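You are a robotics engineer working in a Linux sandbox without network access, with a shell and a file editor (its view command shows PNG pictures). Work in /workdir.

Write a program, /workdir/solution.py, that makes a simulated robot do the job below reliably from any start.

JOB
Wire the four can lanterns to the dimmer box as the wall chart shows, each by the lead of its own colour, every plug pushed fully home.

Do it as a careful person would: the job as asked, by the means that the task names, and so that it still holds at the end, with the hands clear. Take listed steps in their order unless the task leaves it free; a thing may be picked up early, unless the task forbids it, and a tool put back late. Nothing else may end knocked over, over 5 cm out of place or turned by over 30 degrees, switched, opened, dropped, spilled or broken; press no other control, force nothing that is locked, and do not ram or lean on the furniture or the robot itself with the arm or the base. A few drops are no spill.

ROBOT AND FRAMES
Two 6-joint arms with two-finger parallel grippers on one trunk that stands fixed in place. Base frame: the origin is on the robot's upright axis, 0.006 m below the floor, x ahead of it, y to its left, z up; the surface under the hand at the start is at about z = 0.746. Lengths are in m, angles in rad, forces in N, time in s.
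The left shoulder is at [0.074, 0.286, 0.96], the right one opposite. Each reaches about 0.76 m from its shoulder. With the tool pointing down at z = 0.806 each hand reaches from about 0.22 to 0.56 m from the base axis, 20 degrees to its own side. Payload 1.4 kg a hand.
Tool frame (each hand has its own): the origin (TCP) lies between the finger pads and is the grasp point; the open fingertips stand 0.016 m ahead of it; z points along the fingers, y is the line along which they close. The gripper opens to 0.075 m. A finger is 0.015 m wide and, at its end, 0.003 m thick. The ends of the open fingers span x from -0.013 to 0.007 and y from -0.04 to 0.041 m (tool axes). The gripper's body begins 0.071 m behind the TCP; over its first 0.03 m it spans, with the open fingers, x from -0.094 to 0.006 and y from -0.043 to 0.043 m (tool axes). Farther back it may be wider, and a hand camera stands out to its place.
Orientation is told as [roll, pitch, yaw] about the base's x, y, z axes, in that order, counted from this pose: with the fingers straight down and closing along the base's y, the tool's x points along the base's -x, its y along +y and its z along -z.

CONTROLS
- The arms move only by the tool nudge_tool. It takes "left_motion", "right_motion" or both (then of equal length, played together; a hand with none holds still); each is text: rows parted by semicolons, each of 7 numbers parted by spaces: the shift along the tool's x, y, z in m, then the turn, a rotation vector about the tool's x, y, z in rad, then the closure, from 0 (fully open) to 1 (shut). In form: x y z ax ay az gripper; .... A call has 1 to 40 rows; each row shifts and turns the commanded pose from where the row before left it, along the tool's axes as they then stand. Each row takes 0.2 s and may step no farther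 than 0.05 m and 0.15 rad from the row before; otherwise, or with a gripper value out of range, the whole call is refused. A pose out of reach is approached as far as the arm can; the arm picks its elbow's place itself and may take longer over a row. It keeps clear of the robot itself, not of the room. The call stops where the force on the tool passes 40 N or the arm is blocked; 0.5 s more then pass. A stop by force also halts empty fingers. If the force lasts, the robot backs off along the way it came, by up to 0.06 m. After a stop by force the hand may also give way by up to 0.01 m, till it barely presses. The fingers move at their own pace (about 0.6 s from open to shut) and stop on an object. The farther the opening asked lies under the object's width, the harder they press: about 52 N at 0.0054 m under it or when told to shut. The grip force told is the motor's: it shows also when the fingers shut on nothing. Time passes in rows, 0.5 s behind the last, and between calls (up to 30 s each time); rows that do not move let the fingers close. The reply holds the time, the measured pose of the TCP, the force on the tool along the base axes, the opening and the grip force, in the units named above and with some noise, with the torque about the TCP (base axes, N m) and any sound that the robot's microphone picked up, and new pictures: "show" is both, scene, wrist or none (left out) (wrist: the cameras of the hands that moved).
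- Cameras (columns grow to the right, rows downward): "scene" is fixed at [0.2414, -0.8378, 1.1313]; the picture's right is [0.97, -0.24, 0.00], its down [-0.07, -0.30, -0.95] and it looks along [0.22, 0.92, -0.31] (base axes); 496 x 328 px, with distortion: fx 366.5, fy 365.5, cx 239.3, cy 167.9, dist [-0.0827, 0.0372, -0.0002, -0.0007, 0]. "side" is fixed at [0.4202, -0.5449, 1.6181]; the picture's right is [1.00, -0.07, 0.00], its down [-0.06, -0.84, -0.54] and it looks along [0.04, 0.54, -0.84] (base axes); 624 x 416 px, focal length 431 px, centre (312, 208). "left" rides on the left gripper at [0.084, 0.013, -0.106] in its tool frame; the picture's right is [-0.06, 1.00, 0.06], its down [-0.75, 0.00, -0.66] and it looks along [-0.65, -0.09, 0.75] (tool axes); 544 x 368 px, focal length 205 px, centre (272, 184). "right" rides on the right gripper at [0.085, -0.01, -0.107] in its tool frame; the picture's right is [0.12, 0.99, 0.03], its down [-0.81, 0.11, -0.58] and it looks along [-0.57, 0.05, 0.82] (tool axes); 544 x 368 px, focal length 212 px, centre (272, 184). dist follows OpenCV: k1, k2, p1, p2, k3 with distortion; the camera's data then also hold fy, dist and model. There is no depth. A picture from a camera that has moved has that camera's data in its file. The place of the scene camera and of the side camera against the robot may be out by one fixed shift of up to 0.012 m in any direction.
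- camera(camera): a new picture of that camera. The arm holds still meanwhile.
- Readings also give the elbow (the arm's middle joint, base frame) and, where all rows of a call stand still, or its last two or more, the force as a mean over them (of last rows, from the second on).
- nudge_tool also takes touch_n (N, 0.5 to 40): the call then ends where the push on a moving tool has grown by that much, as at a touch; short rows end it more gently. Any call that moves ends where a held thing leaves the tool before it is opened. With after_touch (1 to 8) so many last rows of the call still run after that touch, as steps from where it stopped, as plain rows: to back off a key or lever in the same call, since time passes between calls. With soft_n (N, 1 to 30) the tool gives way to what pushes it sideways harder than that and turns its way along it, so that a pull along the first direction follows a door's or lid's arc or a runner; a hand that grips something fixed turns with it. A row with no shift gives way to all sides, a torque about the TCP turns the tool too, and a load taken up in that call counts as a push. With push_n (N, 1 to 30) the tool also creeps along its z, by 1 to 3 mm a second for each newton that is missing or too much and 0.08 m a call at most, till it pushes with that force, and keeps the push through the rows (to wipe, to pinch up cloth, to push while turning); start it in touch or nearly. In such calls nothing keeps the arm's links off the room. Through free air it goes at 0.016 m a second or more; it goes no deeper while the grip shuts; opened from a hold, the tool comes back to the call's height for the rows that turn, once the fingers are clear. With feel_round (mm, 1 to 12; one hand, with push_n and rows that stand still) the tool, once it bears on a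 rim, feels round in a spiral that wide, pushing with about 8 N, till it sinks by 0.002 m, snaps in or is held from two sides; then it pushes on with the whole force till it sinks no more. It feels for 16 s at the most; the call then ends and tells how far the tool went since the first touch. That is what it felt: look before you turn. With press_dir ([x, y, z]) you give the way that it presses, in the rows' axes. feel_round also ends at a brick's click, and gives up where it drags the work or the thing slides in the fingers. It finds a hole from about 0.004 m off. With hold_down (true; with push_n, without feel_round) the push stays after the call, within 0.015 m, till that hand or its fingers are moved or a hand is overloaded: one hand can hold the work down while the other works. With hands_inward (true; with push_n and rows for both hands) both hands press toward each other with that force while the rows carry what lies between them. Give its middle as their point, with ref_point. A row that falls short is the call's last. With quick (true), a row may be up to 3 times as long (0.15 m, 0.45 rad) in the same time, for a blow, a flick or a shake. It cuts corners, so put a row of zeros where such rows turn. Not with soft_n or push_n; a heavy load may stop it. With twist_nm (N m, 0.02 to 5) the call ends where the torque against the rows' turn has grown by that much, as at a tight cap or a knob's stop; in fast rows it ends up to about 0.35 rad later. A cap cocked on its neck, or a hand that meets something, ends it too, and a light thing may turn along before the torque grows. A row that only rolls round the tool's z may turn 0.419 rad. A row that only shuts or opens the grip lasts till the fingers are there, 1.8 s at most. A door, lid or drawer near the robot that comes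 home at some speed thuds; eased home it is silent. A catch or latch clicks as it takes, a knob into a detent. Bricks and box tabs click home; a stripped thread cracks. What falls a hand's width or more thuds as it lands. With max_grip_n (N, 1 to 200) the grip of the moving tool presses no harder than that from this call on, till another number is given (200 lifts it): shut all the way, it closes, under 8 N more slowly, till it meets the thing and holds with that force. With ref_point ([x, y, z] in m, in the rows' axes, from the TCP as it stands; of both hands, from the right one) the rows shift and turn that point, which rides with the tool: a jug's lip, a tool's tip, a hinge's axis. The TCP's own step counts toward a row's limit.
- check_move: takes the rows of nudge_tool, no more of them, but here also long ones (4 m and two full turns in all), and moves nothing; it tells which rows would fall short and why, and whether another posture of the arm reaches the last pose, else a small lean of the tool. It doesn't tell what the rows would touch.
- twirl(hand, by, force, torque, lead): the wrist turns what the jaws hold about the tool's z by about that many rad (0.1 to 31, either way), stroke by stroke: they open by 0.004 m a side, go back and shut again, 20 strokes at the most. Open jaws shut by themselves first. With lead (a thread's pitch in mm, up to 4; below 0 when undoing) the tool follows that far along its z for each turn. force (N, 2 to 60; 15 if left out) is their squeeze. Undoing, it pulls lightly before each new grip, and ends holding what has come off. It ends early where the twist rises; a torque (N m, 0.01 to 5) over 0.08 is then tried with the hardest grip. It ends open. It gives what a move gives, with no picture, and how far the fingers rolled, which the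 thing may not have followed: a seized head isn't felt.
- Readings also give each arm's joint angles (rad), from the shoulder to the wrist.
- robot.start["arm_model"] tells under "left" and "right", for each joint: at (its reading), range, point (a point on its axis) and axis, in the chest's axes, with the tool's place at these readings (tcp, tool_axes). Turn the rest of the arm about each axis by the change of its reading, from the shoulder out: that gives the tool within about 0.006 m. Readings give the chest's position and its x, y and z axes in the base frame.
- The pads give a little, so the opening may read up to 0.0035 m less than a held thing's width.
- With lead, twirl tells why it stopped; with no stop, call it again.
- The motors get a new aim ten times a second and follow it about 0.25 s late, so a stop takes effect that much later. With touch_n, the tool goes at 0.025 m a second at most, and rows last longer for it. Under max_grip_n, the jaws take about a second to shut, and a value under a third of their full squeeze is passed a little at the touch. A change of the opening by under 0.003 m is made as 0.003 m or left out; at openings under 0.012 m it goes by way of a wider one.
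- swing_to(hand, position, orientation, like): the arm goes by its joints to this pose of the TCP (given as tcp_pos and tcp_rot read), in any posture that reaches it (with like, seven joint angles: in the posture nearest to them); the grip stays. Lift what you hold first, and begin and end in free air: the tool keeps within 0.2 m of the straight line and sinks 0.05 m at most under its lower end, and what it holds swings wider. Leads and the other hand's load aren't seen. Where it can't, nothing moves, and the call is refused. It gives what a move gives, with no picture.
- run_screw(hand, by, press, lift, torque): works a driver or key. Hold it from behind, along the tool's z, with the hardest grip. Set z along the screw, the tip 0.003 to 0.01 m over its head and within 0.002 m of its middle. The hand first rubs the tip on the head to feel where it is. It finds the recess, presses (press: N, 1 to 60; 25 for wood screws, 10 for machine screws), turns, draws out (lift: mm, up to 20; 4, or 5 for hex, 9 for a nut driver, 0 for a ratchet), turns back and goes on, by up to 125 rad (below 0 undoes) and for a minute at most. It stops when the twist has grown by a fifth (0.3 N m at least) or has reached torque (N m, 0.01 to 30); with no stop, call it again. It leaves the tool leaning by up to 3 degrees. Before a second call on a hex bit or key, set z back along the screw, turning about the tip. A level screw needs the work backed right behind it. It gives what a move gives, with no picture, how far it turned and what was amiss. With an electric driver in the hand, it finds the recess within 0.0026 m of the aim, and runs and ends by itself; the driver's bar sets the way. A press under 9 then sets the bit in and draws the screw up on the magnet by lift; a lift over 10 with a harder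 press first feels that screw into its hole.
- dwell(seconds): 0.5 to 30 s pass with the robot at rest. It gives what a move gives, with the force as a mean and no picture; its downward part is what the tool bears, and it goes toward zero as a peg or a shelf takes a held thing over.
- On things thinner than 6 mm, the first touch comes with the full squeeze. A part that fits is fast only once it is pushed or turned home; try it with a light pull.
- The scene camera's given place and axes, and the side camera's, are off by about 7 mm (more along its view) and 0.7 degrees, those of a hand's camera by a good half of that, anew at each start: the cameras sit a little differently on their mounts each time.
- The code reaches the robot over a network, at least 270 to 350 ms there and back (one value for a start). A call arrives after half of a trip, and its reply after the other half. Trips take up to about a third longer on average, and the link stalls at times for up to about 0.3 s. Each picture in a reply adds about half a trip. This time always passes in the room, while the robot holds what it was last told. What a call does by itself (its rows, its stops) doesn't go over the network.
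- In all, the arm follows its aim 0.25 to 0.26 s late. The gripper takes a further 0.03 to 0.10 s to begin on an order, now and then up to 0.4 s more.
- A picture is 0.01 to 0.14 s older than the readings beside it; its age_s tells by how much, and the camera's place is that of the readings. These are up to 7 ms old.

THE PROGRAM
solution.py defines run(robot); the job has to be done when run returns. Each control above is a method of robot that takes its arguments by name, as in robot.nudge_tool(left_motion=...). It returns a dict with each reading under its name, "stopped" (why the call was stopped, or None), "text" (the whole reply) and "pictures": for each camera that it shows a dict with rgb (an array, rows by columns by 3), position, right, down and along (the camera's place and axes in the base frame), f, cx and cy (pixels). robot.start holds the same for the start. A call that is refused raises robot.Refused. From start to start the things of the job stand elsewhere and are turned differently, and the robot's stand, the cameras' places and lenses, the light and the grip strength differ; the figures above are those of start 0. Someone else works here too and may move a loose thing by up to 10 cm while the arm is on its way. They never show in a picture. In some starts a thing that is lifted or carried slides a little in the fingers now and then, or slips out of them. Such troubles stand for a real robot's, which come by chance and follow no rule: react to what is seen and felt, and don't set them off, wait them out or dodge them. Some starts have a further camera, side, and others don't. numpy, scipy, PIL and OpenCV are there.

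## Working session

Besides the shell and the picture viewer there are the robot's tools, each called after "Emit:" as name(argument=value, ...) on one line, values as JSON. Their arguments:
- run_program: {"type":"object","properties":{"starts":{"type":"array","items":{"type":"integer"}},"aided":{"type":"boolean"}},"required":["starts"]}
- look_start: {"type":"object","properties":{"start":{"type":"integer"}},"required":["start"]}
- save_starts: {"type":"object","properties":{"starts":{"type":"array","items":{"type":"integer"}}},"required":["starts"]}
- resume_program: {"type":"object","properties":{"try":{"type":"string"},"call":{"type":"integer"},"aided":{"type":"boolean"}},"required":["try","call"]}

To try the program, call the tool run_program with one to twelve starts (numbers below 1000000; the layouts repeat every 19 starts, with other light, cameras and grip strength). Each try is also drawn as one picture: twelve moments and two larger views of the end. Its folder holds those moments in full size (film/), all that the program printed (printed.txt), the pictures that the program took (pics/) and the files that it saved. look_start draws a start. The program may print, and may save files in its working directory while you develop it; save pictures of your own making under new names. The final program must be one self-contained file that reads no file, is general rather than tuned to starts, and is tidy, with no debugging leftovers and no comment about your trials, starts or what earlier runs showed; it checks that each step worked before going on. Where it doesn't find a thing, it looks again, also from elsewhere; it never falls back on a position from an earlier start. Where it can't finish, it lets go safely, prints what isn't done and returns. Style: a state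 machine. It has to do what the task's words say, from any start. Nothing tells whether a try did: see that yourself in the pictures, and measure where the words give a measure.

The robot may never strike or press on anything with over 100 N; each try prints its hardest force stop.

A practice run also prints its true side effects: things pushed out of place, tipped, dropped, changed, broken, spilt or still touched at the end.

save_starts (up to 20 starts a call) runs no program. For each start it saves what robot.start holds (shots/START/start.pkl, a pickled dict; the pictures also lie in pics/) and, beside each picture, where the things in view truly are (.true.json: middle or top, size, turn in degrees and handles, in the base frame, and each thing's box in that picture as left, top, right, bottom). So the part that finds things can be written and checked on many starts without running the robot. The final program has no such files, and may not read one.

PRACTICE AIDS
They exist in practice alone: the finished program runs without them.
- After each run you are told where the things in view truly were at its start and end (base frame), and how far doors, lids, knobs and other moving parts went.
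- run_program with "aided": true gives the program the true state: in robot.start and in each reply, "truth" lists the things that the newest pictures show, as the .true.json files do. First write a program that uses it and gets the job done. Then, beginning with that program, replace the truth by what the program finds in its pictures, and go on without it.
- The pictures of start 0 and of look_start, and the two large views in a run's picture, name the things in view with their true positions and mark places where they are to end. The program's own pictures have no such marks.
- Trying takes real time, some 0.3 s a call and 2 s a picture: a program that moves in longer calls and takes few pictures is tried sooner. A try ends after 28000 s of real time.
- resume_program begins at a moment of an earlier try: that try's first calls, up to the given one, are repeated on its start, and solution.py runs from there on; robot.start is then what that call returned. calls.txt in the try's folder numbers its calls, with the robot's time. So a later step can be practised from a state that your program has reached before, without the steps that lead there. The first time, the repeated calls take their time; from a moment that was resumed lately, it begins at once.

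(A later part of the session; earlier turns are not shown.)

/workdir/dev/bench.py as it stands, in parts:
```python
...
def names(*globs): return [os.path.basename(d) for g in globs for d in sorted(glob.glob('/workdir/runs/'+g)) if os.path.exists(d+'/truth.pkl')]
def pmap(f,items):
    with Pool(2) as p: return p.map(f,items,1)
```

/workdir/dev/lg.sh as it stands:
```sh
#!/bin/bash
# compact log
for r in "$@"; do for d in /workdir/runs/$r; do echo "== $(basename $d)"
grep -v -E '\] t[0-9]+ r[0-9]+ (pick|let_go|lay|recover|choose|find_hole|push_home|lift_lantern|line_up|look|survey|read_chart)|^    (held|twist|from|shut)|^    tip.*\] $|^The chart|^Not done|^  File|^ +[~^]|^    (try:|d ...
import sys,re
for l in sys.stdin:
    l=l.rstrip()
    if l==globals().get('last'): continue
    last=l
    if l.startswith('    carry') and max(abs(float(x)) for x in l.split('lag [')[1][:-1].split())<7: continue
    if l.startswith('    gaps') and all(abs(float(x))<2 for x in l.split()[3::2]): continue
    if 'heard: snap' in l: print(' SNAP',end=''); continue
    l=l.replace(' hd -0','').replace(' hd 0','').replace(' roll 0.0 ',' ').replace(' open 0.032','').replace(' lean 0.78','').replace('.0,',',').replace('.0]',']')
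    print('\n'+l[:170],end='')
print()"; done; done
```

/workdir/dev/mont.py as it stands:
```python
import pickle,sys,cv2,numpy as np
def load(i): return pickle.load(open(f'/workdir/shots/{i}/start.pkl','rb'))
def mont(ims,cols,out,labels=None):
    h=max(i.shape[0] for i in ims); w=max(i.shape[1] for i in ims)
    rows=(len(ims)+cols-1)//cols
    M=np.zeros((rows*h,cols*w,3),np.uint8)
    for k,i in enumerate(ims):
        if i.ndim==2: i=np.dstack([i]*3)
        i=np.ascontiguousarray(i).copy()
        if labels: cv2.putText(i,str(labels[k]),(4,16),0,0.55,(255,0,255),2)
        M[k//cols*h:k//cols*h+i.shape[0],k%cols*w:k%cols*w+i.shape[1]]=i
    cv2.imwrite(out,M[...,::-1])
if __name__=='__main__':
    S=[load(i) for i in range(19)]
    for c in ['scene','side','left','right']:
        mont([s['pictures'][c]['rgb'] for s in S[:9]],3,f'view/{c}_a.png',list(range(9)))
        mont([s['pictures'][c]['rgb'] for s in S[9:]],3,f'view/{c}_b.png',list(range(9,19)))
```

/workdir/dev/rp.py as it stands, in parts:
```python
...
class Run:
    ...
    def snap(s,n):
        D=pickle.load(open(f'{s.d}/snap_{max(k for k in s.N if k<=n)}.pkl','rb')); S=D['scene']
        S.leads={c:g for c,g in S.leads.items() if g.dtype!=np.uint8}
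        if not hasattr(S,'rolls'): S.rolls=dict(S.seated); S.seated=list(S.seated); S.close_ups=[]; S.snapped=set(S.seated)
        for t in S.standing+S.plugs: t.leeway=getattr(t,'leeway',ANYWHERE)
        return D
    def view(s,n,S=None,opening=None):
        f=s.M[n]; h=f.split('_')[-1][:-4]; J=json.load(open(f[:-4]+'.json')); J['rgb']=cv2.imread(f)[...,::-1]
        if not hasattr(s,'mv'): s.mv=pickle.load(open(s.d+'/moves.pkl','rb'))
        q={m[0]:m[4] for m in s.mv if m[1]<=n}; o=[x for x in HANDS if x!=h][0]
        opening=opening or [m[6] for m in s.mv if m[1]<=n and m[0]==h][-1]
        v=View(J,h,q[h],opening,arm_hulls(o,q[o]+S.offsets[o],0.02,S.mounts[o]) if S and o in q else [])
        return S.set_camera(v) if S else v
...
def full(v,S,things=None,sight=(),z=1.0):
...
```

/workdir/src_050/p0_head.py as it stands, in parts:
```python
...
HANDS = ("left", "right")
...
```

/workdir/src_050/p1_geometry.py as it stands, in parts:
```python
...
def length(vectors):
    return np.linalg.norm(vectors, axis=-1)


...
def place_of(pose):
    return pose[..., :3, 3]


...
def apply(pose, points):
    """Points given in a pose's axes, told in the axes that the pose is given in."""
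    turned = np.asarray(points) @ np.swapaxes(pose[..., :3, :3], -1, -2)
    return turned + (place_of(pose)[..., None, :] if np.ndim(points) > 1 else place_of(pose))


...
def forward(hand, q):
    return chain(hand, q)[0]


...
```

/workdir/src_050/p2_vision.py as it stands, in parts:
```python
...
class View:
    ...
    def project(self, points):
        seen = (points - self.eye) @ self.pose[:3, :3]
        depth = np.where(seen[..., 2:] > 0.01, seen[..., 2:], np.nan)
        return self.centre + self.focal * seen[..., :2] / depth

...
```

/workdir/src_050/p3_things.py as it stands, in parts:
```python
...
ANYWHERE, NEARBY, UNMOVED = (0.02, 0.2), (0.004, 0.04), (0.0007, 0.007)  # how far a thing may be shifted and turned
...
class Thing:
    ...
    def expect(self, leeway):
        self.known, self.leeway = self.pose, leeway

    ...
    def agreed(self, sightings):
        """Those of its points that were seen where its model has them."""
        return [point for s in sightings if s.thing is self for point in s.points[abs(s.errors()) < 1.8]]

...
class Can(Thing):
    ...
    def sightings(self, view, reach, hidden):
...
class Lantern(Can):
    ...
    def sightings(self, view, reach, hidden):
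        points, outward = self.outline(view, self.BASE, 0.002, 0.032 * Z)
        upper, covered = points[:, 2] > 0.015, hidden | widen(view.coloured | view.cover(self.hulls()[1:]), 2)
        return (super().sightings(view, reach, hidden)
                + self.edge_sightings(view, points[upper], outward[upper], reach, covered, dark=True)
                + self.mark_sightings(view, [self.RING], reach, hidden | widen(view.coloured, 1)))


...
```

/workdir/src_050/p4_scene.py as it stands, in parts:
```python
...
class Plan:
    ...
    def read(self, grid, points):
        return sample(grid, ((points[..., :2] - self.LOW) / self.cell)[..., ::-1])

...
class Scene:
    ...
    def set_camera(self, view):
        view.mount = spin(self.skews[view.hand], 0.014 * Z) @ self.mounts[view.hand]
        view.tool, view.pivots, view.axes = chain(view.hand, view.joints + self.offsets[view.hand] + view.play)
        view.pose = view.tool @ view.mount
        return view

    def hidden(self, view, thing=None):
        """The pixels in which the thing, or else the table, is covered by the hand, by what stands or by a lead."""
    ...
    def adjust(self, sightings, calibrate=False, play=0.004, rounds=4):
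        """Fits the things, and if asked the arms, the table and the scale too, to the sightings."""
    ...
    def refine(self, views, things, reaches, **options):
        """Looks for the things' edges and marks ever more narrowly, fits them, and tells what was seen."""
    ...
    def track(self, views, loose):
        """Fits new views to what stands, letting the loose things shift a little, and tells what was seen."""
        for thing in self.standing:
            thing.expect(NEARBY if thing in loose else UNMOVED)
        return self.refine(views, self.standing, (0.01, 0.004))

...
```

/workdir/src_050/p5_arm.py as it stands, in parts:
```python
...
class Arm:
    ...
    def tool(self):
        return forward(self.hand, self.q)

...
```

```bash
cd /workdir/dev && cat > t1.py <<'E'
from rp import *
R=Run('050_start199'); D=R.snap(476); S=D['scene']; e=D['errand']
for m in R.mv:
    if 472<=m[1]<=477 and m[0]=='right':
        T=forward(m[0],m[4]+S.offsets[m[0]]); print(m[1],(apply(T,0.015*Z)-S.table*Z)*1000,m[6],m[7])
print((e.thing.place-S.table*Z)*1000, S.table)
v=R.view(474,S); S.track([v],[None]); print(v.play*1000,(place_of(v.tool)-place_of(forward('right',v.joints+S.offsets['right'])))*1000)
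S=R.snap(433)['scene']; p=S.plugs[0]; print(p.place*1000)
ims=[]
for k in sorted(m for m in R.M if m<=433)[-6:]:
    v=R.view(k,S); print(k,v.project(p.place)); ims.append(full(v,S,S.plugs))
mont(ims,3,'../view/a.png')
E
python3 t1.py; cat t_glance.py; cat bench.py | head -40
```

```text
472 [ 302.2 -429.6  227. ] 0.0319 [-0.6  0.8  0.2]
473 [397.4 179.5  56.1] 0.0319 [-5.7 -8.   0.4]
475 [394.2 182.1   7.4] 0.0319 [3.8 1.5 7.4]
476 [394.2 184.5   7.4] 0.0 [3.4 2.3 6.3]
[397.  181.5   6. ] 0.7385248480664568
[-4.2  6.2  2.2 -0.8  3.  -2.7] [ 1.7 -2.8 -4.2]
[ 117.6 -182.3  744.5]
421 [304.9 -21.8]
423 [573.9  10.6]
425 [535.1   0.7]
427 [-70.9  41.9]
429 [ 58.2 213.2]
431 [-144.6  141.1]
"""first glance of each line-up / pick: what is missing, marks seen on the holder"""
from bench import *
import sys
def one(name):
    R=Run(name); o=[name[-3:]]
    st=[(int(m[1]),m[2]) for m in re.finditer(r'^\[(\d+)\] t\d+ r\d+ (\w+)',open(R.d+'/out.txt').read(),re.M)]
    for (n,a),(m,b) in itertools.pairwise(st):
        ks=[k for k in sorted(R.M) if n<k<=m]
        if a in('pick','line_up','lift_lantern','regrip') and ks:
            D=R.snap(n); S=D['scene']; h=S.holder(D['errand'].socket) if a=='line_up' else None
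            for i,k in enumerate(ks[:3 if h else 1]):
                v=R.view(k,S); sg=S.track([v],[h] if i==0 else [])
                if h and i==0: o.append(f"{'B' if h is S.box else 'L'}{len(h.agreed([s for s in sg if s.noise==0.3]))//2}"+(f'@{k}' if len(h.agreed([s for s in sg if s.noise==0.3]))//2<(4 if h is S.box else 1) else ''))
                for t in S.standing:
                    if t.missing(sg,10,0.45): o.append(f'<{k} {a}{i} {t.colour}{"*"*(t is h)} {len(t.agreed(sg))}/{sum(len(s.points)+s.missed for s in sg if s.thing is t)} d{length(t.place-v.eye):.2f}>')
    return ' '.join(o)
if __name__=='__main__':
    for o in pmap(one,names(*sys.argv[1:])): print(o)
"""all logged LOOKs with truth. looks(glob) yields (Run, n, call numbers of views, truth poses in my frame, true plugs)"""
from rp import *
import re,os
from multiprocessing import Pool
cv2.setNumThreads(1)
def looks(name):
    R=Run(name); T=pickle.load(open(R.d+'/truth.pkl','rb'))
    st=[(int(m[1]),m[2]) for m in re.finditer(r'^\[(\d+)\] t\d+ r\d+ (\w+)',open(R.d+'/out.txt').read(),re.M)]
    G=None; P={}; out=[]
    for (n,a),(m,b) in itertools.pairwise(st):
        if a=='look' and b=='choose':
            ks=[k for k in sorted(R.M) if n<k<=m]; plugs={}
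            for k in ks:
                for t in T[k]:
                    if 'lantern' in t['name'] or 'box' in t['name']: P[t['name'].split()[0].replace('dimmer','box')]=t
                    elif 'plug' in t['name']: plugs[t['name'],*np.round(np.array(t['centre'])/.004)]=t
            if G is None:
                S=R.snap(m)['scene']; a=np.array([t.place[:2]@(1,1j) for t in S.standing]); b=np.array([np.array(P[t.colour]['centre'][:2])@(1,1j) for t in S.standing])
                k=((a-a.mean())*(b-b.mean()).conj()).sum()/(abs(b-b.mean())**2).sum(); G=k,a.mean()-k*b.mean(); tz=min(P[c]['foot_top_z'][0] for c in COLOURS)
                off={t.colour:round(wrap(t.heading-np.radians(P[t.colour]['yaw']))/(np.pi/2))*np.pi/2 for t in S.standing}
            f=lambda c:(lambda z:np.array([z.real,z.imag,c[2]-tz]))(G[0]*(np.array(c[:2])@(1,1j))+G[1])
            out.append((n,m,ks,{c:(f(t['centre']),np.radians(t['yaw'])+off[c]+np.angle(G[0])) for c,t in P.items()},[(t['name'].split()[0],f(t['centre']),t['tilt']) for t in plugs.values()]))
    return R,out
def errs(S,P): return {t.colour:(length((t.place-P[t.colour][0])[:2])*1000,np.degrees(wrap(t.heading-P[t.colour][1]))) for t in S.standing}
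def bad(E,d=6,a=5): return ' '.join(f'{c}:{e[0]:.0f}/{e[1]:.0f}' for c,e in E.items() if e[0]>d or abs(e[1])>a)
def names(*globs): return [os.path.basename(d) for g in globs for d in sorted(glob.glob('/workdir/runs/'+g)) if os.path.exists(d+'/truth.pkl')]
def pmap(f,items):
    with Pool(2) as p: return p.map(f,items,1)
```

View /workdir/view/a.png

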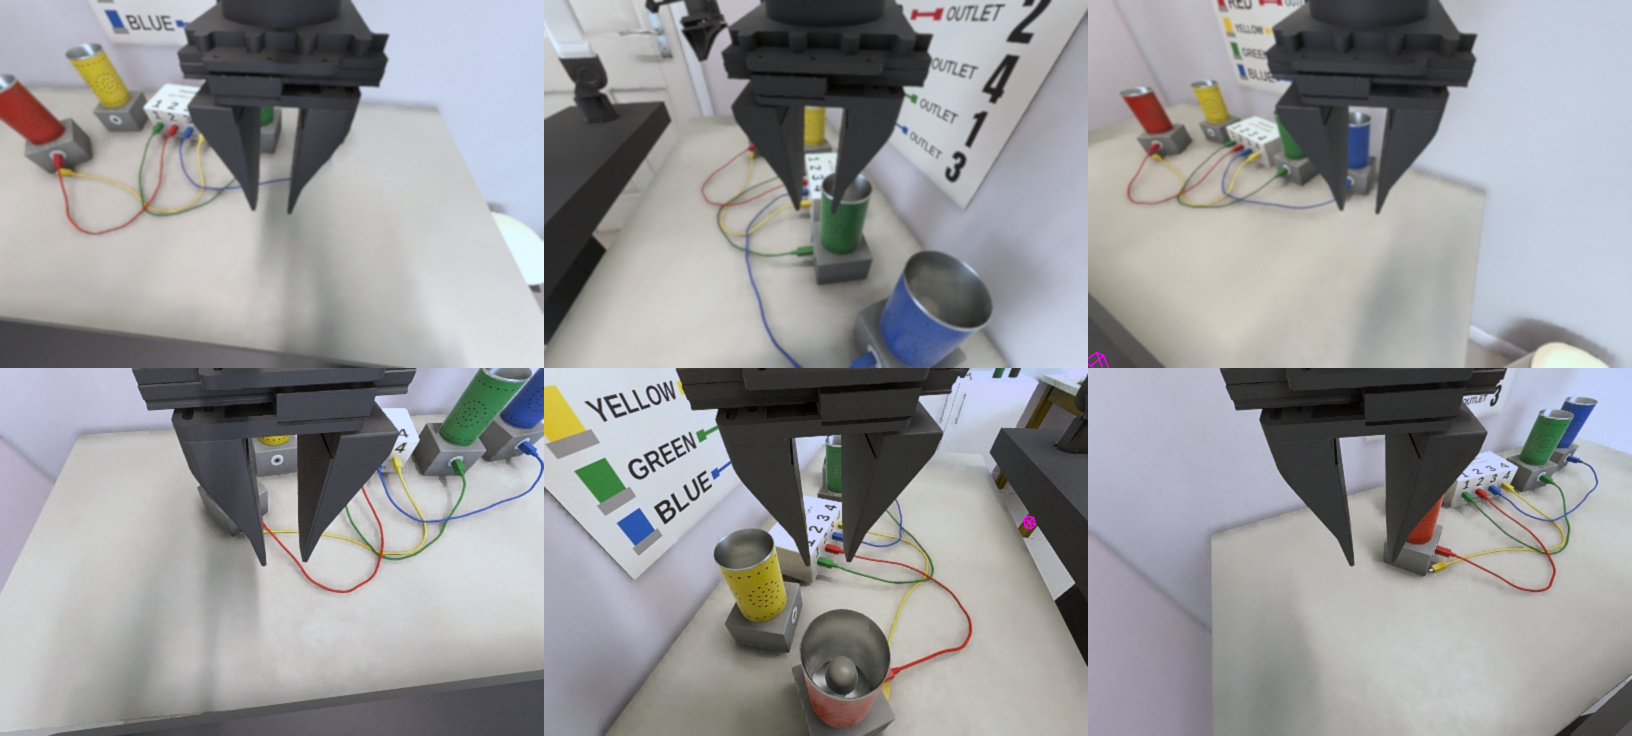

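```bash
cd /workdir && for f in runs/0{35,36,37,50}*/out.txt; do grep -A4 -E '=> [0-9]+ \w+ \w+ piece' $f | grep -E 'shut|PICK:|=>' | sed -E 's/ => ([0-9]+).*lean ([0-9.]+).*/\1 l\2/; s/ +shut.* w / w/' | tr '\n' ' ' | sed "s|^|$(dirname $f | cut -c6-) |;s/$/\n/"; done; grep -h -E '^[A-Z_]+: ' runs/050*/out.txt | sort | uniq -c; grep -E '^[A-Z_]+: ' runs/050*/out.txt | grep -v -E 'start19[39]'
```

```text
035_start197 357 l0.50  w0.0024 432 l0.50  w0.0024 459 l0.50  w0.0024 486 l0.50  w0.0027 513 l0.50  w0.0024 539 l0.50  w0.0027 565 l0.50 PICK: the green piece is not in the hand 589 l0.20  w0.0024 617 l0.50 PICK: the green piece is not in the hand 642 l0.50  w0.0027 670 l0.50  w0.0024 697 l0.50  w0.0027 724 l0.20  w0.0024 751 l0.50  w0.0024 
037_start194 520 l0.78 PICK: the blue piece is not in the hand 544 l0.50  w0.0029 828 l0.50  w0.0025 869 l0.50  w0.0023 
037_start202 536 l0.78  w0.0007 
037_start208 574 l0.50  w0.0027 616 l0.50 PICK: the red piece is not in the hand 655 l0.50  w0.0024 696 l0.50  w0.0027 
050_start195 388 l0.50  w0.0008 PICK: the blue piece is not in the hand 428 l0.20  w0.0027 469 l0.20  w0.0027 
050_start197 469 l0.20  w0.003 
050_start199 433 l0.35 PICK: the yellow piece is not in the hand 471 l0.50 PICK: the yellow piece is not in the hand 509 l0.35 PICK: the yellow piece is not in the hand 547 l0.35 PICK: the yellow piece is not in the hand 585 l0.10 PICK: the yellow piece is not in the hand 
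050_start201 384 l0.20  w0.0028 
050_start202 482 l0.50  w0.003 
050_start208 447 l0.50  w0.0018 512 l0.50 PICK: the yellow piece is not in the hand 551 l0.50  w0.0012 579 l0.50  w0.0027 
      1 BACK_OFF: the yellow plug does not find its socket
      1 LAY: something holds the left hand back
      1 LAY: something holds the right hand back
      1 LINE_UP: there is no free way for the right arm
      1 PICK: the blue piece is not in the hand
      1 PICK: the blue plug is not where it was
      3 PICK: the red lantern has been moved
      6 PICK: the yellow piece is not in the hand
runs/050_start192/out.txt:BACK_OFF: the yellow plug does not find its socket
runs/050_start194/out.txt:LAY: something holds the left hand back
runs/050_start195/out.txt:PICK: the blue piece is not in the hand
runs/050_start202/out.txt:LAY: something holds the right hand back
runs/050_start208/out.txt:PICK: the yellow piece is not in the hand
```

```bash
cd /workdir/dev && cat > t_cal.py <<'E'
"""shift of the TCP that each glance asks for"""
from bench import *
import sys
def one(name):
    R=Run(name); o=[name[-3:]]
    st=[(int(m[1]),m[2]) for m in re.finditer(r'^\[(\d+)\] t\d+ r\d+ (\w+)',open(R.d+'/out.txt').read(),re.M)]
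    for (n,a),(m,b) in itertools.pairwise(st):
        ks=[k for k in sorted(R.M) if n<k<=m]
        if a in('pick',) and ks:
            D=R.snap(n); S=D['scene']; v=R.view(ks[0],S); T=v.tool
            for t in S.standing+S.plugs: t.expect(UNMOVED)
            sg=S.refine([v],S.standing+S.plugs,(.025,.015,.008,.004),play=.01)
            o.append(f"{v.hand[0]}{np.degrees(np.arctan2(T[1,2],T[0,2])):.0f}:"+','.join(f'{x:.0f}' for x in place_of(v.tool-T)*1000))
    return ' '.join(o)
if __name__=='__main__':
    for o in pmap(one,names(*sys.argv[1:])): print(o)
E
python3 t_cal.py '050*'
```

```text
191 r-82:0,1,0 r79:2,-1,-5 l-86:2,4,-2 l-73:2,4,-3 r112:2,-1,-4 l-36:-2,2,2 l105:-0,-1,1 l84:-2,-0,2 l49:-0,-0,-3 r102:2,-3,-4
192 l-55:-2,-4,1 r117:1,-3,-4 l-70:-4,-2,-1 l69:4,6,2 r-29:2,-2,-3 l61:5,7,3 l65:3,7,3 r114:3,-4,-5 l-115:-7,-1,2
193 l53:4,-1,1 r112:11,-9,-6 r-80:3,5,0 r85:8,-11,-4 r86:7,-11,-4 l61:4,-1,-0 r102:10,-9,-6 r121:10,-8,-4 r75:5,-5,2 r-106:5,5,-1 r96:9,-8,-4
194 r64:-2,-5,-1 r-71:0,1,1 r-106:0,1,-1 l74:1,3,-2 r98:-3,-2,-3 l-127:0,6,-4 l-39:-1,-0,-4 l-38:-0,2,-4 r135:3,-5,-2 r74:-1,-0,-0 r-97:-1,2,-1
195 r78:-0,-2,0 l-70:0,1,-3 r124:-0,-1,-3 r-75:-3,-1,1 r-82:-1,-1,-2 l-90:3,3,-2 r87:-1,-1,-0 r111:-1,-0,0 l-71:1,0,-2 r-67:-1,-1,2 l-144:3,0,0 l61:2,-0,-2
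197 r87:3,-3,-4 r29:1,-1,-4 l-88:4,3,-5 r-62:0,-1,0 r100:2,-2,-2 l-131:2,1,-2 r83:3,-3,-5 r-70:-1,-0,-0 r-4:-0,-1,1 l-37:-0,2,-4
198 r44:-3,-2,-2 r52:-0,-1,-4 r-58:2,2,1 r-82:3,-1,1 r-79:-1,-2,-0 l-50:-0,7,1 r78:1,-0,-2 r-75:-1,-1,1 r123:-2,-3,-2
199 r-32:-1,-1,-3 r88:3,-5,-6 r106:2,-3,-3 l-105:-1,2,-4 l-73:0,-0,-3 l-61:2,1,0 l95:0,1,2 l-75:2,1,-1 r-45:-0,-1,0 l-179:0,0,0 r88:2,-3,-5 r-180:2,-1,-0 l-179:0,0,0 r-165:1,1,-1
200 r-59:-1,-0,0 r74:-1,-3,-2 l67:1,0,-0 l-95:2,4,-3 l-74:0,2,-1 l63:-3,-0,1 r-49:1,-0,-1 l-59:-2,1,0 l78:-3,-1,1
201 l78:2,0,1 l71:2,-1,-0 r-9:-0,-1,1 l66:1,0,1 l-94:2,3,-4 l71:2,0,1 l-96:1,2,-2 r96:-0,1,-1 r-27:0,-1,-0
202 r74:4,-2,-4 r-91:2,2,1 r71:1,-2,1 r-47:-0,-0,0 r-79:1,-1,1 l59:1,2,-0 r51:1,-3,-2 l16:2,-1,-2 r114:4,-2,-2 r61:1,-1,-0 r54:2,-1,-1 r57:3,0,-2
208 r6:1,-3,-1 r80:-0,-3,-5 l-133:5,5,-5 r-83:-0,1,1 r-73:-0,-2,1 r85:-0,-3,-2 r58:-1,-0,2 r-38:0,-2,1 r52:-1,-2,-1 r47:-0,-2,-1 l43:-0,2,-2 r3:0,-3,-1
```

```bash
cd /workdir/dev && cat > t_cal2.py <<'E'
from bench import *
import sys
def one(name):
    R=Run(name); o=[name[-3:]]
    st=[(int(m[1]),m[2]) for m in re.finditer(r'^\[(\d+)\] t\d+ r\d+ (\w+)',open(R.d+'/out.txt').read(),re.M)]
    n0=[n for n,a in st if a=='choose'][0]; S=R.snap(n0)['scene']; ks=[k for k in sorted(R.M) if k<=n0]
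    for t in S.standing+S.plugs: t.known=None; t.leeway=ANYWHERE
    V=[R.view(k,S) for k in ks[2:16]+ks[-6:]]
    G=[]
    for (n,a),(m,b) in itertools.pairwise(st):
        kk=[k for k in sorted(R.M) if n<k<=m]
        if a in('pick',) and kk:
            s=R.snap(n)['scene']; v=R.view(kk[0],s)
            for t in s.standing+s.plugs: t.expect(UNMOVED)
            sg=s.refine([v],s.standing+s.plugs,(.025,.015,.008,.004),play=.01)
            if sum(len(t.agreed(sg)) for t in s.standing+s.plugs)>25: G.append((v,v.tool.copy()))
    P0=np.array([t.place for t in S.standing+S.plugs])
    def rep(tag):
        P=np.array([t.place for t in S.standing+S.plugs]); Rr,_=Rotation.align_vectors(P-P.mean(0),P0-P0.mean(0)); k=length(P-P.mean(0)).sum()/length(P0-P0.mean(0)).sum()
        e=np.array([P.mean(0)+k*Rr.apply(place_of(T)-P0.mean(0))-place_of(forward(v.hand,v.joints+S.offsets[v.hand])) for v,T in G])*1000
        o.append(f'\n {tag} rms {np.sqrt((e**2).mean(0))} max {length(e).max():.0f} sc {S.scale:.3f} '+' '.join(f'{S.offsets[h]*1000}' for h in HANDS))
    rep('as run ')
    S.refine(V,S.standing+S.plugs,(.008,.004,.004),calibrate=True); rep('+look  ')
    return ' '.join(o)
if __name__=='__main__':
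    for o in pmap(one,names(*sys.argv[1:])): print(o)
E
python3 t_cal2.py '050*19[12379]' '050*208'; sed -n 1,152p ../src/p1_geometry.py | grep -n -A32 "^JOINT_LOW\|^def chain" | head -90
```

```text
191 
 as run  rms [1.6 2.1 2.8] max 6 sc 0.996 [ 9.6  6.  -6.9 23.  15.3  3.9] [  2.7   1.5  -1.1  25.1   8.6 -30.1] 
 +look   rms [1.7 2.2 2.9] max 6 sc 0.997 [10.3  7.6 -5.9 18.5 18.   5.6] [  2.4   4.1  -1.4  21.8   9.5 -29.6]
192 
 as run  rms [3.8 4.5 3. ] max 9 sc 0.982 [-28.3  -1.8  16.6  31.1  -8.3  27.3] [35.6 -1.8 -5.6 11.8 21.3  8.3] 
 +look   rms [3.1 4.8 3. ] max 9 sc 0.983 [-26.3   2.   16.1  27.8  -9.2  32.6] [34.   2.2 -8.5  8.9 24.3  5.1]
193 
 as run  rms [7.5 7.4 3.6] max 16 sc 0.951 [-6.4  9.   7.6 18.4  0.2 20.5] [ 8.1  6.   2.3 25.3 -3.4 22.9] 
 +look   rms [6.4 7.2 3.7] max 15 sc 0.951 [-1.8 11.8  4.7 17.6  3.8 24.6] [ 4.9  5.7  3.5 25.6 -2.  25.1]
197 
 as run  rms [2.2 2.1 3.3] max 7 sc 0.966 [  7.9   1.9  -5.7  27.4   3.7 -78.6] [-14.1   1.    0.9  33.8 -36.8 -51.3] 
 +look   rms [2.2 2.2 3.6] max 8 sc 0.966 [  8.1   2.4  -4.1  23.7   3.2 -76.9] [-14.3   1.9   1.6  31.  -34.5 -50.8]
199 
 as run  rms [1.7 2.3 3.1] max 8 sc 0.982 [ -2.4  -8.6  18.1   6.9  26.2 -13.2] [  4.3  -2.8  -1.2   1.1 -30.8  18.5] 
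 +look   rms [1.9 2.4 3.1] max 8 sc 0.982 [  0.4  -4.4  16.3   3.5  27.5 -11.2] [  2.5  -1.5   1.   -2.9 -29.   18. ]
208 
 as run  rms [1.7 2.8 2.5] max 9 sc 0.953 [  7.7  -0.6   3.9 -27.7 -16.6  26. ] [-16.6   1.4   4.4  -2.8 -22.1 -20.3] 
 +look   rms [1.8 2.8 2.7] max 9 sc 0.954 [  7.4   4.1   0.1 -30.6 -16.   25.6] [-19.2   3.9   3.7  -6.9 -21.7 -21.5]
4:JOINT_LOW = np.array([-2.583, -1.536, 0.035, -1.536, 0.035, -2.059])
5-JOINT_HIGH = np.array([3.019, 2.059, 3.054, 1.536, 3.107, 2.059])
6-FLANGE = np.array([[0, 0, 1, 0.1663], [0, 1, 0, 0], [-1, 0, 0, -0.044], [0, 0, 0, 1]])
7-FINGERS_DOWN = np.diag([-1.0, 1, -1, 1])
8-
9-
10-def length(vectors):
11-    return np.linalg.norm(vectors, axis=-1)
12-
13-
14-def unit(vectors):
15-    return vectors / (length(vectors)[..., None] + 1e-12)
16-
17-
18-def wrap(angle):
19-    return (angle + np.pi) % (2 * np.pi) - np.pi
20-
21-
22-def shift(by):
23-    pose = np.tile(np.eye(4), np.shape(by)[:-1] + (1, 1))
24-    pose[..., :3, 3] = by
25-    return pose
26-
27-
28-def turn(axis, angle):
29-    i, j = {"x": (1, 2), "y": (2, 0), "z": (0, 1)}[axis]
30-    pose = np.tile(np.eye(4), np.shape(angle) + (1, 1))
31-    pose[..., i, i] = pose[..., j, j] = np.cos(angle)
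32-    pose[..., j, i] = np.sin(angle)
33-    pose[..., i, j] = -pose[..., j, i]
34-    return pose
35-
36-
--
77:def chain(hand, q):
78-    """The tool's pose, and a point on each joint's axis with the direction of that axis."""
79-    s = -SIDE[hand]
80-    joints = (((0.06, -0.3 * s, 0.96), "z", s, 0), ((0.02, 0, 0), "y", 1, 0),
81-              ((0, 0, 0.264), "y", 1, np.pi / 2), ((0.245, 0, 0.06), "y", 1, 0),
82-              ((0.074, 0, 0), "z", -s, np.pi / 2), ((0, 0, 0), "x", s, 0))
83-    pose, points, axes = np.eye(4), [], []
84-    for i, (link, axis, sign, zero) in enumerate(joints):
85-        pose = pose @ shift(link) @ turn(axis, sign * (q[..., i] - zero))
86-        points.append(place_of(pose))
87-        axes.append(sign * pose[..., :3, "xyz".index(axis)])
88-    return pose @ FLANGE, np.stack(points, -2), np.stack(axes, -2)
89-
90-
91-def forward(hand, q):
92-    return chain(hand, q)[0]
93-
94-
95-def inverse(hand, pose):
96-    """The joint angles for a tool pose; NaN where it is too far."""
97-    s = -SIDE[hand]
98-    wrist = pose @ np.linalg.inv(FLANGE)
99-    x, y, z = np.moveaxis(place_of(wrist) - (0.06, -0.3 * s, 0.96), -1, 0)
100-    swing = np.arctan2(y, x)
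101-    m = turn("z", -swing) @ wrist
102-    yaw = np.arcsin(np.clip(m[..., 1, 0], -1, 1))
103-    pitch = np.arctan2(-m[..., 2, 0], m[..., 0, 0])
104-    roll = np.arctan2(-m[..., 1, 2], m[..., 1, 1])
105-    out, up = np.hypot(x, y) - 0.02 - 0.074 * np.cos(pitch), z + 0.074 * np.sin(pitch)
106-    upper, fore = 0.264, np.hypot(0.245, 0.06)
107-    cosine = (out ** 2 + up ** 2 - upper ** 2 - fore ** 2) / (2 * upper * fore)
108-    bend = np.arccos(np.where(abs(cosine) < 1, cosine, np.nan))
109-    shoulder = np.arctan2(out, up) - np.arctan2(fore * np.sin(bend), upper + fore * cosine)
```

```bash
cd /workdir/dev && python3 - <<'E'
s=open('t_cal2.py').read()
s=s.replace("    return ' '.join(o)","""    W=[S.set_camera(v) for v,_ in G[:8]]
    for r in (.008,.004,.004):
        sg=[x for v in V for t in S.standing+S.plugs for x in t.sightings(v,r,S.hidden(v,t))]+[x for v in W for t in S.standing for x in t.sightings(v,r,S.hidden(v,t))]
        S.adjust(sg,calibrate=True)
    rep('+glance')
    for v in V+W: o.append(f'\\n  {v.hand} {v.joints} {v.play*1000} {sum(len(x.points) for x in sg if x.view is v)}')
    return ' '.join(o)""")
open('t_cal2.py','w').write(s)
E
python3 t_cal2.py '050*193' | grep -v left
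```

```text
193 
 as run  rms [7.5 7.4 3.6] max 16 sc 0.951 [-6.4  9.   7.6 18.4  0.2 20.5] [ 8.1  6.   2.3 25.3 -3.4 22.9] 
 +look   rms [6.4 7.2 3.7] max 15 sc 0.951 [-1.8 11.8  4.7 17.6  3.8 24.6] [ 4.9  5.7  3.5 25.6 -2.  25.1] 
 +glance rms [3.7 5.2 2.3] max 9 sc 0.953 [-0.6 15.1  3.3 21.   2.5 33.5] [-4.3  8.3 11.2 22.1 -3.6 15. ] 
  right [-0.2  0.4  1.1  1.4  1.5 -0.2] [ 2.2 -1.1 -0.4  2.5 -1.   3.9] 69 
  right [0.4 0.5 0.9 1.3 1.7 0.3] [ 2.1 -1.   1.   3.1 -4.   3.7] 102 
  right [ 0.5 -0.1  2.   0.4  1.9  0.3] [ 3.9 -2.5  5.2  1.3 -3.2  6.4] 70 
  right [ 0.6 -0.   2.2  0.4  1.9  0.4] [ 3.5 -4.9  3.2  0.4 -0.7  5.8] 168 
  right [0.5 0.1 1.8 1.3 1.6 0.5] [ 8.5 -3.3 -6.3 -0.7  2.8  4.5] 303 
  right [-0.4  0.   1.8  1.2  1.5 -0.8] [ 1.3 -1.1 -2.5  0.3 -0.5 -0.1] 315 
  right [-0.6  0.1  2.   0.9  1.2 -1.1] [-1.6  0.9 -3.2  0.7 -1.9 -2.6] 296 
  right [0.3 0.  1.9 1.3 1.5 0.3] [ 2.4 -3.  -7.9 -4.2  0.5  7.2] 289 
  right [ 0.2  0.6  1.1  1.4  1.4 -1. ] [ 0.3 -0.6 -0.3 -2.   0.7 -3.8] 166 
  right [-0.5  0.   1.8  1.2  1.5 -0.8] [ 3.4 -2.2 -2.3 -1.3 -2.7  0.7] 311 
  right [ 0.9  1.1  1.   0.6  0.9 -0.9] [ -4.2  11.4  -0.2  -6.1  13.3 -12.6] 12 
  right [0.2 0.3 2.4 0.5 2.4 1.7] [ 15.3   0.7  -3.9  -4.2 -10.9   2.2] 32 
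  right [ 0.8  0.7  1.7 -0.1  1.1 -0.5] [-10.8  -0.8   7.2   6.1  -2.9  -6. ] 39 
  right [ 0.8  0.8  1.7 -0.1  1.1 -0.5] [-10.4  -2.2   8.7   5.9  -1.   -7.7] 38 
  right [ 1.   1.   1.2  0.3  1.  -0.6] [-4.5  6.   3.1  0.4  8.2 -2.9] 12 
  right [ 0.8  0.7  1.6  0.5  0.8 -1.3] [-11.9   4.3  -0.7  -1.7   3.2   1.5] 16
```

```bash
cd /workdir && dev/lg.sh '050_start19[1245]' '050_start20[28]'
```

```text
== 050_start191

 => 58 left red lantern [661 284] 46 -> ([661, 329], 22) cost 5.86 lean 1.00 hd -45 open 0.075
 => 84 right green lantern [632 -95] -6 -> ([632, -140], -6) cost 1.40 lean 1.00 open 0.075
 => 110 left dimmer box [545  38] -19 -> ([580, 26], -19) cost -0.88 lean 0.88 open 0.075
[110] t286 r307 shove_box
    update 6 ['box [ 6.2 -1.2] -0'] True
 => 137 right yellow plug [ 422 -246] -95 -> yB cost 1.06 open 0.034 skew [0.  0.  0.2] SNAP
 => 177 right yellow plug [484 208] 79 -> yL cost 0.94 lean 0.86 roll 0.5 open 0.021 SNAP
 => 217 left red plug [ 473 -111] -100 -> rB cost 1.06 open 0.034 skew [0.  0.  0.2] SNAP
 => 260 left green plug [ 293 -154] -72 -> gL cost 1.24 roll -0.5
    tip [280] [  9.4  19.2 -17.5] MISS SNAP
    update 6 ['green [10.6 -1.2] -2'] True
 => 315 right green plug [303 189] 111 -> gB cost 0.45 lean 0.86 roll 0.25
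    update 6 ['box [ 8.8 -2. ] -6'] True
 => 371 left green plug [527 110] -24 -> gB cost 0.21 lean 0.86 open 0.022
[371] t993 r1490 regrip SNAP
 => 394 left red plug [426 298] 147 -> ([420, 440], 111) cost 1.94 lean 0.50 hd 180
 => 423 left red plug [423 417] 107 -> rL cost 0.70 lean 0.70 roll -0.5 SNAP
 => 463 left blue plug [467 381] 109 -> bB cost 1.73 lean 0.70 open 0.034 skew [ 0.   0.  -0.4] SNAP
 => 506 left blue plug [312 -19] -131 -> ([340, 220], 109) cost 1.53 lean 0.50 hd 180
 => 539 right blue plug [330 205] 96 -> bL cost 0.61
    tip [561] [  8.4  -7.6 -14.8] MISS SNAP
    update 6 ['blue [ 8.1 -5.1] 1'] True
[596] t1570 r2536 finish
All four lanterns are wired.
== 050_start192

 => 58 left yellow lantern [476 260] 34 -> ([506, 290], 34) cost 3.10 lean 0.80 hd -30 open 0.075
 => 84 right green lantern [573 -84] 59 -> ([573, -84], 35) cost 1.02 lean 0.80 hd -45 open 0.075
    update 6 ['green [-4.6 -6. ] -1'] True
 => 110 left blue plug [338 -77] -56 -> bL cost 1.04
    update 6 ['blue [  9.9 -11. ] 1'] True
    gaps 6 bL 3.2
    gaps 12 bL 3.1
 => 167 right blue plug [ 515 -182] -47 -> bL cost 0.23 lean 0.86 open 0.022
[167] t435 r571 regrip SNAP
    update 6 ['blue [ 9.  -7.7] -1'] True
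    gaps 6 bL 2.4
 => 193 right blue plug [283 194] 114 -> bB cost 1.25 roll 0.5 open 0.021 SNAP
    gaps 6 bL 2.4 bB 0.1
 => 235 left yellow plug [ 454 -247] -71 -> yB cost 1.59 lean 0.86 SNAP
    gaps 6 bL 2.5 bB 0.4 yB -0.6
 => 279 left red plug [341 247] 69 -> rL cost 1.36 SNAP
    gaps 6 bL 2.5 bB 0.5 yB -0.5 rL 1.7
 => 320 right green plug [432  53] -43 -> gL cost 2.36 open 0.034 skew [0.  0.  0.2] SNAP
    gaps 6 bL 2.1 bB 0.5 yB -0.4 rL 1.8 gL 1.4
 => 366 left yellow plug [396 193] 63 -> yL cost -0.57
    tip [389] [  9.2  10.4 -14.1] MISS
    update 1 ['yellow [1.3 7.5] -8']
    tip [401] [ 1.6 -0.9 -6.6] MISS
    tip [413] [ 0.9  1.7 -7.4] MISS
BACK_OFF: the yellow plug does not find its socket
    gaps 6 bL 2.2 bB 0.2 yB -0.8 rL 1.2 gL 1.5
 => 452 left yellow plug [408 312] 65 -> yL cost 1.05
    tip [469] [ 1.   1.6 -8. ] MISS SNAP
    update 6 ['yellow [3.2 1.3] 6'] True
 => 503 right green plug [329 218] 128 -> gB cost 1.86 roll 0.75 open 0.021 skew [-0.3  0.   0. ] SNAP
    update 6 ['yellow [ 2.1 -0.6] -6'] True
    gaps 6 bL 2.3 bB 0.6 yB -0.5 rL 1.5 gL 1.4 yL -0.6 gB 0.2
 => 548 left red plug [338   6] -128 -> rB cost 0.39 open 0.034 skew [0.  0.  0.2] SNAP
    gaps 6 bL 2.4 bB 0.5 yB -0.4 rL 1.7 gL 1.6 yL -0.9 gB 0.4 rB -0.1
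[587] t1514 r2572 finish
All four lanterns are wired.
== 050_start194

 => 58 right yellow lantern [689 -67] -6 -> ([619, 33], -6) cost 1.81 lean 1.00 hd 30 open 0.075
    carry [66] lag [0.8 1.  9.7]
 => 84 right dimmer box [ 534 -101] -9 -> ([589, -110], -9) cost -0.88 lean 0.88 open 0.075
[84] t213 r240 shove_box
    update 6 ['box [15.2 -3.2] 1'] False
 => 121 right dimmer box [ 550 -104] -8 -> ([604, -112], -8) cost -0.88 lean 0.88 open 0.075
[121] t322 r355 shove_box
    update 6 ['box [20.8 -2.9] 0'] False
 => 161 right dimmer box [ 573 -108] -8 -> ([620, -115], -8) cost -0.88 lean 0.88 open 0.075
[161] t432 r471 shove_box
 => 182 right green plug [338 207] 66 -> gB cost 1.12 SNAP
    update 6 ['box [ 9.9 -2.4] -7'] True
 => 222 right green plug [ 411 -231] -70 -> gL cost 0.31 SNAP
 => 263 right yellow plug [ 457 -409] -107 -> yB cost 0.96 SNAP
    update 6 ['box [ 5.5 -3.3] 3'] True
 => 306 left red plug [500 135] 89 -> rL cost 1.25 lean 0.70 open 0.034 skew [ 0.   0.  -0.2] SNAP
 => 354 right blue plug [447 200] 97 -> bB cost 1.27 lean 0.86 SNAP
 => 397 left red plug [ 334 -174] -139 -> rB cost 0.52 open 0.034 skew [0.  0.  0.2]
    update 6 ['box [ 7.9 -3. ] -5'] True
 => 453 right red plug [554 -85] -16 -> rB cost 0.25 lean 0.86 open 0.022
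[453] t1192 r1838 regrip SNAP
 => 477 left yellow plug [540  15] 112 -> ([360, 120], 164) cost 2.10 lean 0.50 hd 180 open 0.021 skew [-0.3  0.   0. ]
LAY: something holds the left hand back
 => 518 left yellow plug [511  12] 130 -> ([340, 140], 169) cost 1.83 lean 0.50 hd 180
    update 6 ['box [-12.7  21.7] -20'] False
    gaps 6 gB 0.7 gL 0.3 yB 2.2 rL 0.7 bB 1.5 rB 0.7
 => 562 right blue lantern [ 547 -436] -10 -> ([547, -406], -10) cost 0.92 lean 0.80 hd -30 open 0.075
    carry [570] lag [1.6 0.7 8.2]
    gaps 6 gB 2.8 gL 0.0 yB 1.9 rL 1.1 bB 0.7 rB 0.8
 => 588 right yellow plug [340 140] 159 -> yL cost 0.67 lean 0.86 open 0.034 skew [ 0.   0.  -0.4]
    update 6 ['yellow [22.9  1.8] 1'] False
    gaps 6 gB 1.5 gL 0.4 yB 0.4 rL 0.6 bB -0.7 rB -0.0 yL 4.0
    gaps 12 gB 0.6 gL -0.0 yB 1.2 rL 0.4 bB 0.3 rB 0.4 yL 3.6
 => 645 left yellow plug [587  39] -4 -> yL cost 0.25 lean 0.86 open 0.022
[645] t1702 r2477 regrip SNAP
    update 6 ['yellow [ 8.3 -1. ] 3'] True
 => 671 right blue plug [ 551 -193] -76 -> ([440, -400], -115) cost 3.28 lean 0.50 hd 180 open 0.021 skew [0.3 0.  0. ]
    gaps 6 gB 1.2 gL 0.1 yB 4.1 rL 0.8 bB 2.3 rB 1.5 yL 1.3
 => 700 right blue plug [ 428 -387] -98 -> bL cost 0.45 SNAP
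    gaps 6 gB 0.5 gL 0.2 yB 4.5 rL 0.6 bB 3.2 rB 1.6 yL 1.8 bL -0.1
[741] t1942 r2846 finish
All four lanterns are wired.
== 050_start195

 => 58 left red lantern [614 127] 45 -> ([629, 127], -51) cost 12.87 lean 1.00 hd -15 open 0.075
 => 84 right green lantern [ 664 -134] -54 -> ([679, -179], -6) cost 5.09 lean 1.15 hd 60 open 0.075
 => 110 left yellow lantern [469 177] 6 -> ([369, 247], 79) cost 2.40 lean 0.80 hd -45 open 0.075
 => 136 left dimmer box [520 -23] 6 -> ([560, -19], 6) cost -0.88 lean 0.88 open 0.075
[136] t360 r417 shove_box
    update 6 ['box [18.6  3.2] 0'] False
 => 176 right yellow plug [417  25] 81 -> yL cost 0.24
    update 1 ['yellow [-5.7  2. ] 0'] SNAP
    update 6 ['yellow [6.9 2.7] -0'] True
 => 219 left yellow plug [ 453 -225] -71 -> yB cost 1.04 SNAP
 => 259 right green plug [250 205] 123 -> gB cost 1.06 SNAP
 => 300 right red plug [ 340 -322] -74 -> rB cost 1.09 SNAP
 => 341 right blue plug [ 492 -178] -85 -> bL cost 1.35 lean 0.70 SNAP
 => 388 left blue piece [436 -61] 90 -> ([380, -160], 68) cost 1.15 lean 0.50 hd 180 open 0.021
PICK: the blue piece is not in the hand
 => 428 right blue piece [442 -61] 86 -> ([400, -160], 78) cost 1.28 lean 0.20
    plugs 6 rg of rgb
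 => 469 right blue piece [ 424 -141] 110 -> ([380, -220], 77) cost 1.53 lean 0.20
 => 496 left blue plug [ 397 -159] -72 -> bB cost 0.06 SNAP
 => 534 right green plug [ 276 -227] -64 -> gL cost 0.58 SNAP
    gaps 6 yL 1.7 yB 1.2 gB 1.5 rB 1.6 bL 0.1 bB 1.4 gL 2.3
 => 577 left red plug [271 154] -174 -> ([420, 140], 41) cost 2.44 lean 0.10 hd 180
    gaps 6 yL 1.7 yB 1.2 gB 1.5 rB 1.5 bL 0.0 bB 1.5 gL 2.9
 => 607 left red plug [441 150] 60 -> rL cost 0.21 SNAP
    update 6 ['red [ 8.6 -9.8] -1'] True
[652] t1678 r2361 finish
All four lanterns are wired.
== 050_start202

 => 58 left yellow lantern [500  82] 9 -> ([500, 37], 9) cost 7.09 lean 0.80 hd -90 open 0.075
    update 6 ['yellow [-2.8  9.2] -1'] True
 => 84 right green plug [243 105] 74 -> gB cost 1.02 SNAP
 => 125 right green plug [ 221 -339] -88 -> gL cost 0.58 lean 0.70 SNAP
    update 6 ['green [7.4 2.8] 0'] True
 => 169 right green lantern [ 508 -272] 12 -> ([638, -12], -13) cost 2.55 lean 1.00 hd 30 open 0.075
    carry [177] lag [ 9.2  8.  29.1]
    update 6 ['green [ 5.8 -2.1] 10'] False
 => 209 right yellow plug [ 389 -233] -115 -> ([440, -360], -72) cost 1.47 lean 0.20 hd 180
 => 237 right red plug [ 333 -382] -48 -> rB cost 1.22 SNAP
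 => 277 right yellow plug [ 442 -361] -79 -> yB cost 1.40 SNAP
 => 320 left blue plug [371 290] 61 -> ([380, 240], 78) cost 2.08 lean 0.50
    gaps 6 gB -0.4 gL 3.3 rB -0.3 yB -0.4
 => 347 right blue plug [382 244] 49 -> bB cost 0.92 SNAP
    gaps 6 gB -0.3 gL 4.9 rB 0.1 yB -0.3 bB -0.4
 => 408 left blue plug [ 354 -133] -168 -> ([240, 100], 108) cost 1.08 lean 0.50 hd 180
    gaps 6 gB 0.1 gL 3.7 rB 0.3 yB -0.1 bB 0.1
 => 441 right blue plug [239  98] 112 -> bL cost 0.46 SNAP
    gaps 6 gB -0.2 gL 3.6 rB 0.0 yB -0.0 bB -0.1 bL -0.1
 => 482 right yellow piece [ 419 -143] 61 -> ([320, -200], 66) cost 2.97 lean 0.50
LAY: something holds the right hand back
    update 6 ['box [-62.2 -28.9] 12'] False
    gaps 6 gB 0.9 gL 2.0 rB 0.2 yB 0.3 bB 0.1 bL -0.0
 => 524 left red lantern [644 104] -16 -> ([514, 149], 8) cost 1.94 lean 1.00 hd -30 open 0.075
    update 6 ['red [-8.4  3.5] -3'] True
 => 550 right yellow plug [425   4] 52 -> yL cost 0.22 SNAP
    gaps 6 gB 0.6 gL 2.2 rB 0.2 yB 0.4 bB -0.1 bL 0.3 yL 0.4
 => 591 right red plug [303  44] 57 -> rL cost 0.51 SNAP
    gaps 6 gB 0.7 gL 2.2 rB 0.0 yB 0.2 bB -0.2 bL 0.4 yL 0.4 rL 0.1
[631] t1614 r2392 finish
All four lanterns are wired.
== 050_start208

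 => 70 right green lantern [ 636 -158] 67 -> ([476, 142], 67) cost 10.64 lean 1.00 hd -60 open 0.075
 => 96 right red lantern [675 -34] 0 -> ([660, -334], 0) cost 3.15 lean 1.15 hd 45 open 0.075
    carry [104] lag [ 1.2  2.3 12.5]
 => 122 left dimmer box [ 508 -111] -11 -> ([568, -123], -11) cost -0.88 lean 0.88 open 0.075
[122] t329 r359 shove_box
    update 6 ['box [33.7 -4.4] 0'] False
 => 162 right dimmer box [ 541 -116] -11 -> ([610, -129], -11) cost -0.88 lean 0.88 open 0.075
[162] t446 r480 shove_box
    update 6 ['box [35.5 -8.1] 1'] False
 => 202 right red plug [398 -20] 4 -> rB cost 0.92 SNAP
 => 240 right green plug [329 168] 81 -> gL cost 0.73 SNAP
 => 278 left green plug [ 241 -267] -146 -> gB cost 0.76 lean 0.86 open 0.021 skew [0.3 0.  0. ] SNAP
 => 320 right red plug [ 300 -393] -87 -> rL cost 1.23 roll 0.75 SNAP
 => 364 right blue plug [ 394 -282] -75 -> bL cost 1.32
    update 1 ['blue [-1.  -1.7] 7'] SNAP
 => 405 right blue plug [384  71] 86 -> bB cost 2.78 SNAP
 => 447 right yellow piece [ 466 -229] -123 -> ([380, -140], -76) cost 3.26 lean 0.50 hd 180 open 0.021
 => 474 right yellow plug [ 448 -227] -40 -> yB cost 1.94 open 0.021 SNAP
    gaps 6 rB 1.9 gL 1.8 gB 2.2 rL 0.9 bL 0.8 bB 1.7 yB 1.2
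 => 512 right yellow piece [481 -65] 51 -> ([380, -140], 60) cost 3.75 lean 0.50 open 0.021
PICK: the yellow piece is not in the hand
    gaps 6 rB 1.7 gL 1.8 gB 2.2 rL 1.3 bL 0.8 bB 1.6 yB 1.1
 => 551 right yellow piece [502 -26] 46 -> ([380, -160], 62) cost 3.18 lean 0.50
    gaps 6 rB 1.6 gL 1.8 gB 2.1 rL 1.0 bL 0.5 bB 1.6 yB 1.2
 => 579 left yellow piece [432 -24] 44 -> ([380, -80], 44) cost 1.51 lean 0.50
    gaps 6 rB 1.8 gL 1.6 gB 2.6 rL 1.4 bL 0.8 bB 1.4 yB 1.2
 => 605 right yellow plug [423 -44] 1 -> yL cost -0.29 roll 0.25 SNAP
    gaps 6 rB 1.5 gL 2.0 gB 2.0 rL 0.8 bL 1.0 bB 1.4 yB 1.2 yL 1.4
[644] t1700 r2302 finish
All four lanterns are wired.
```

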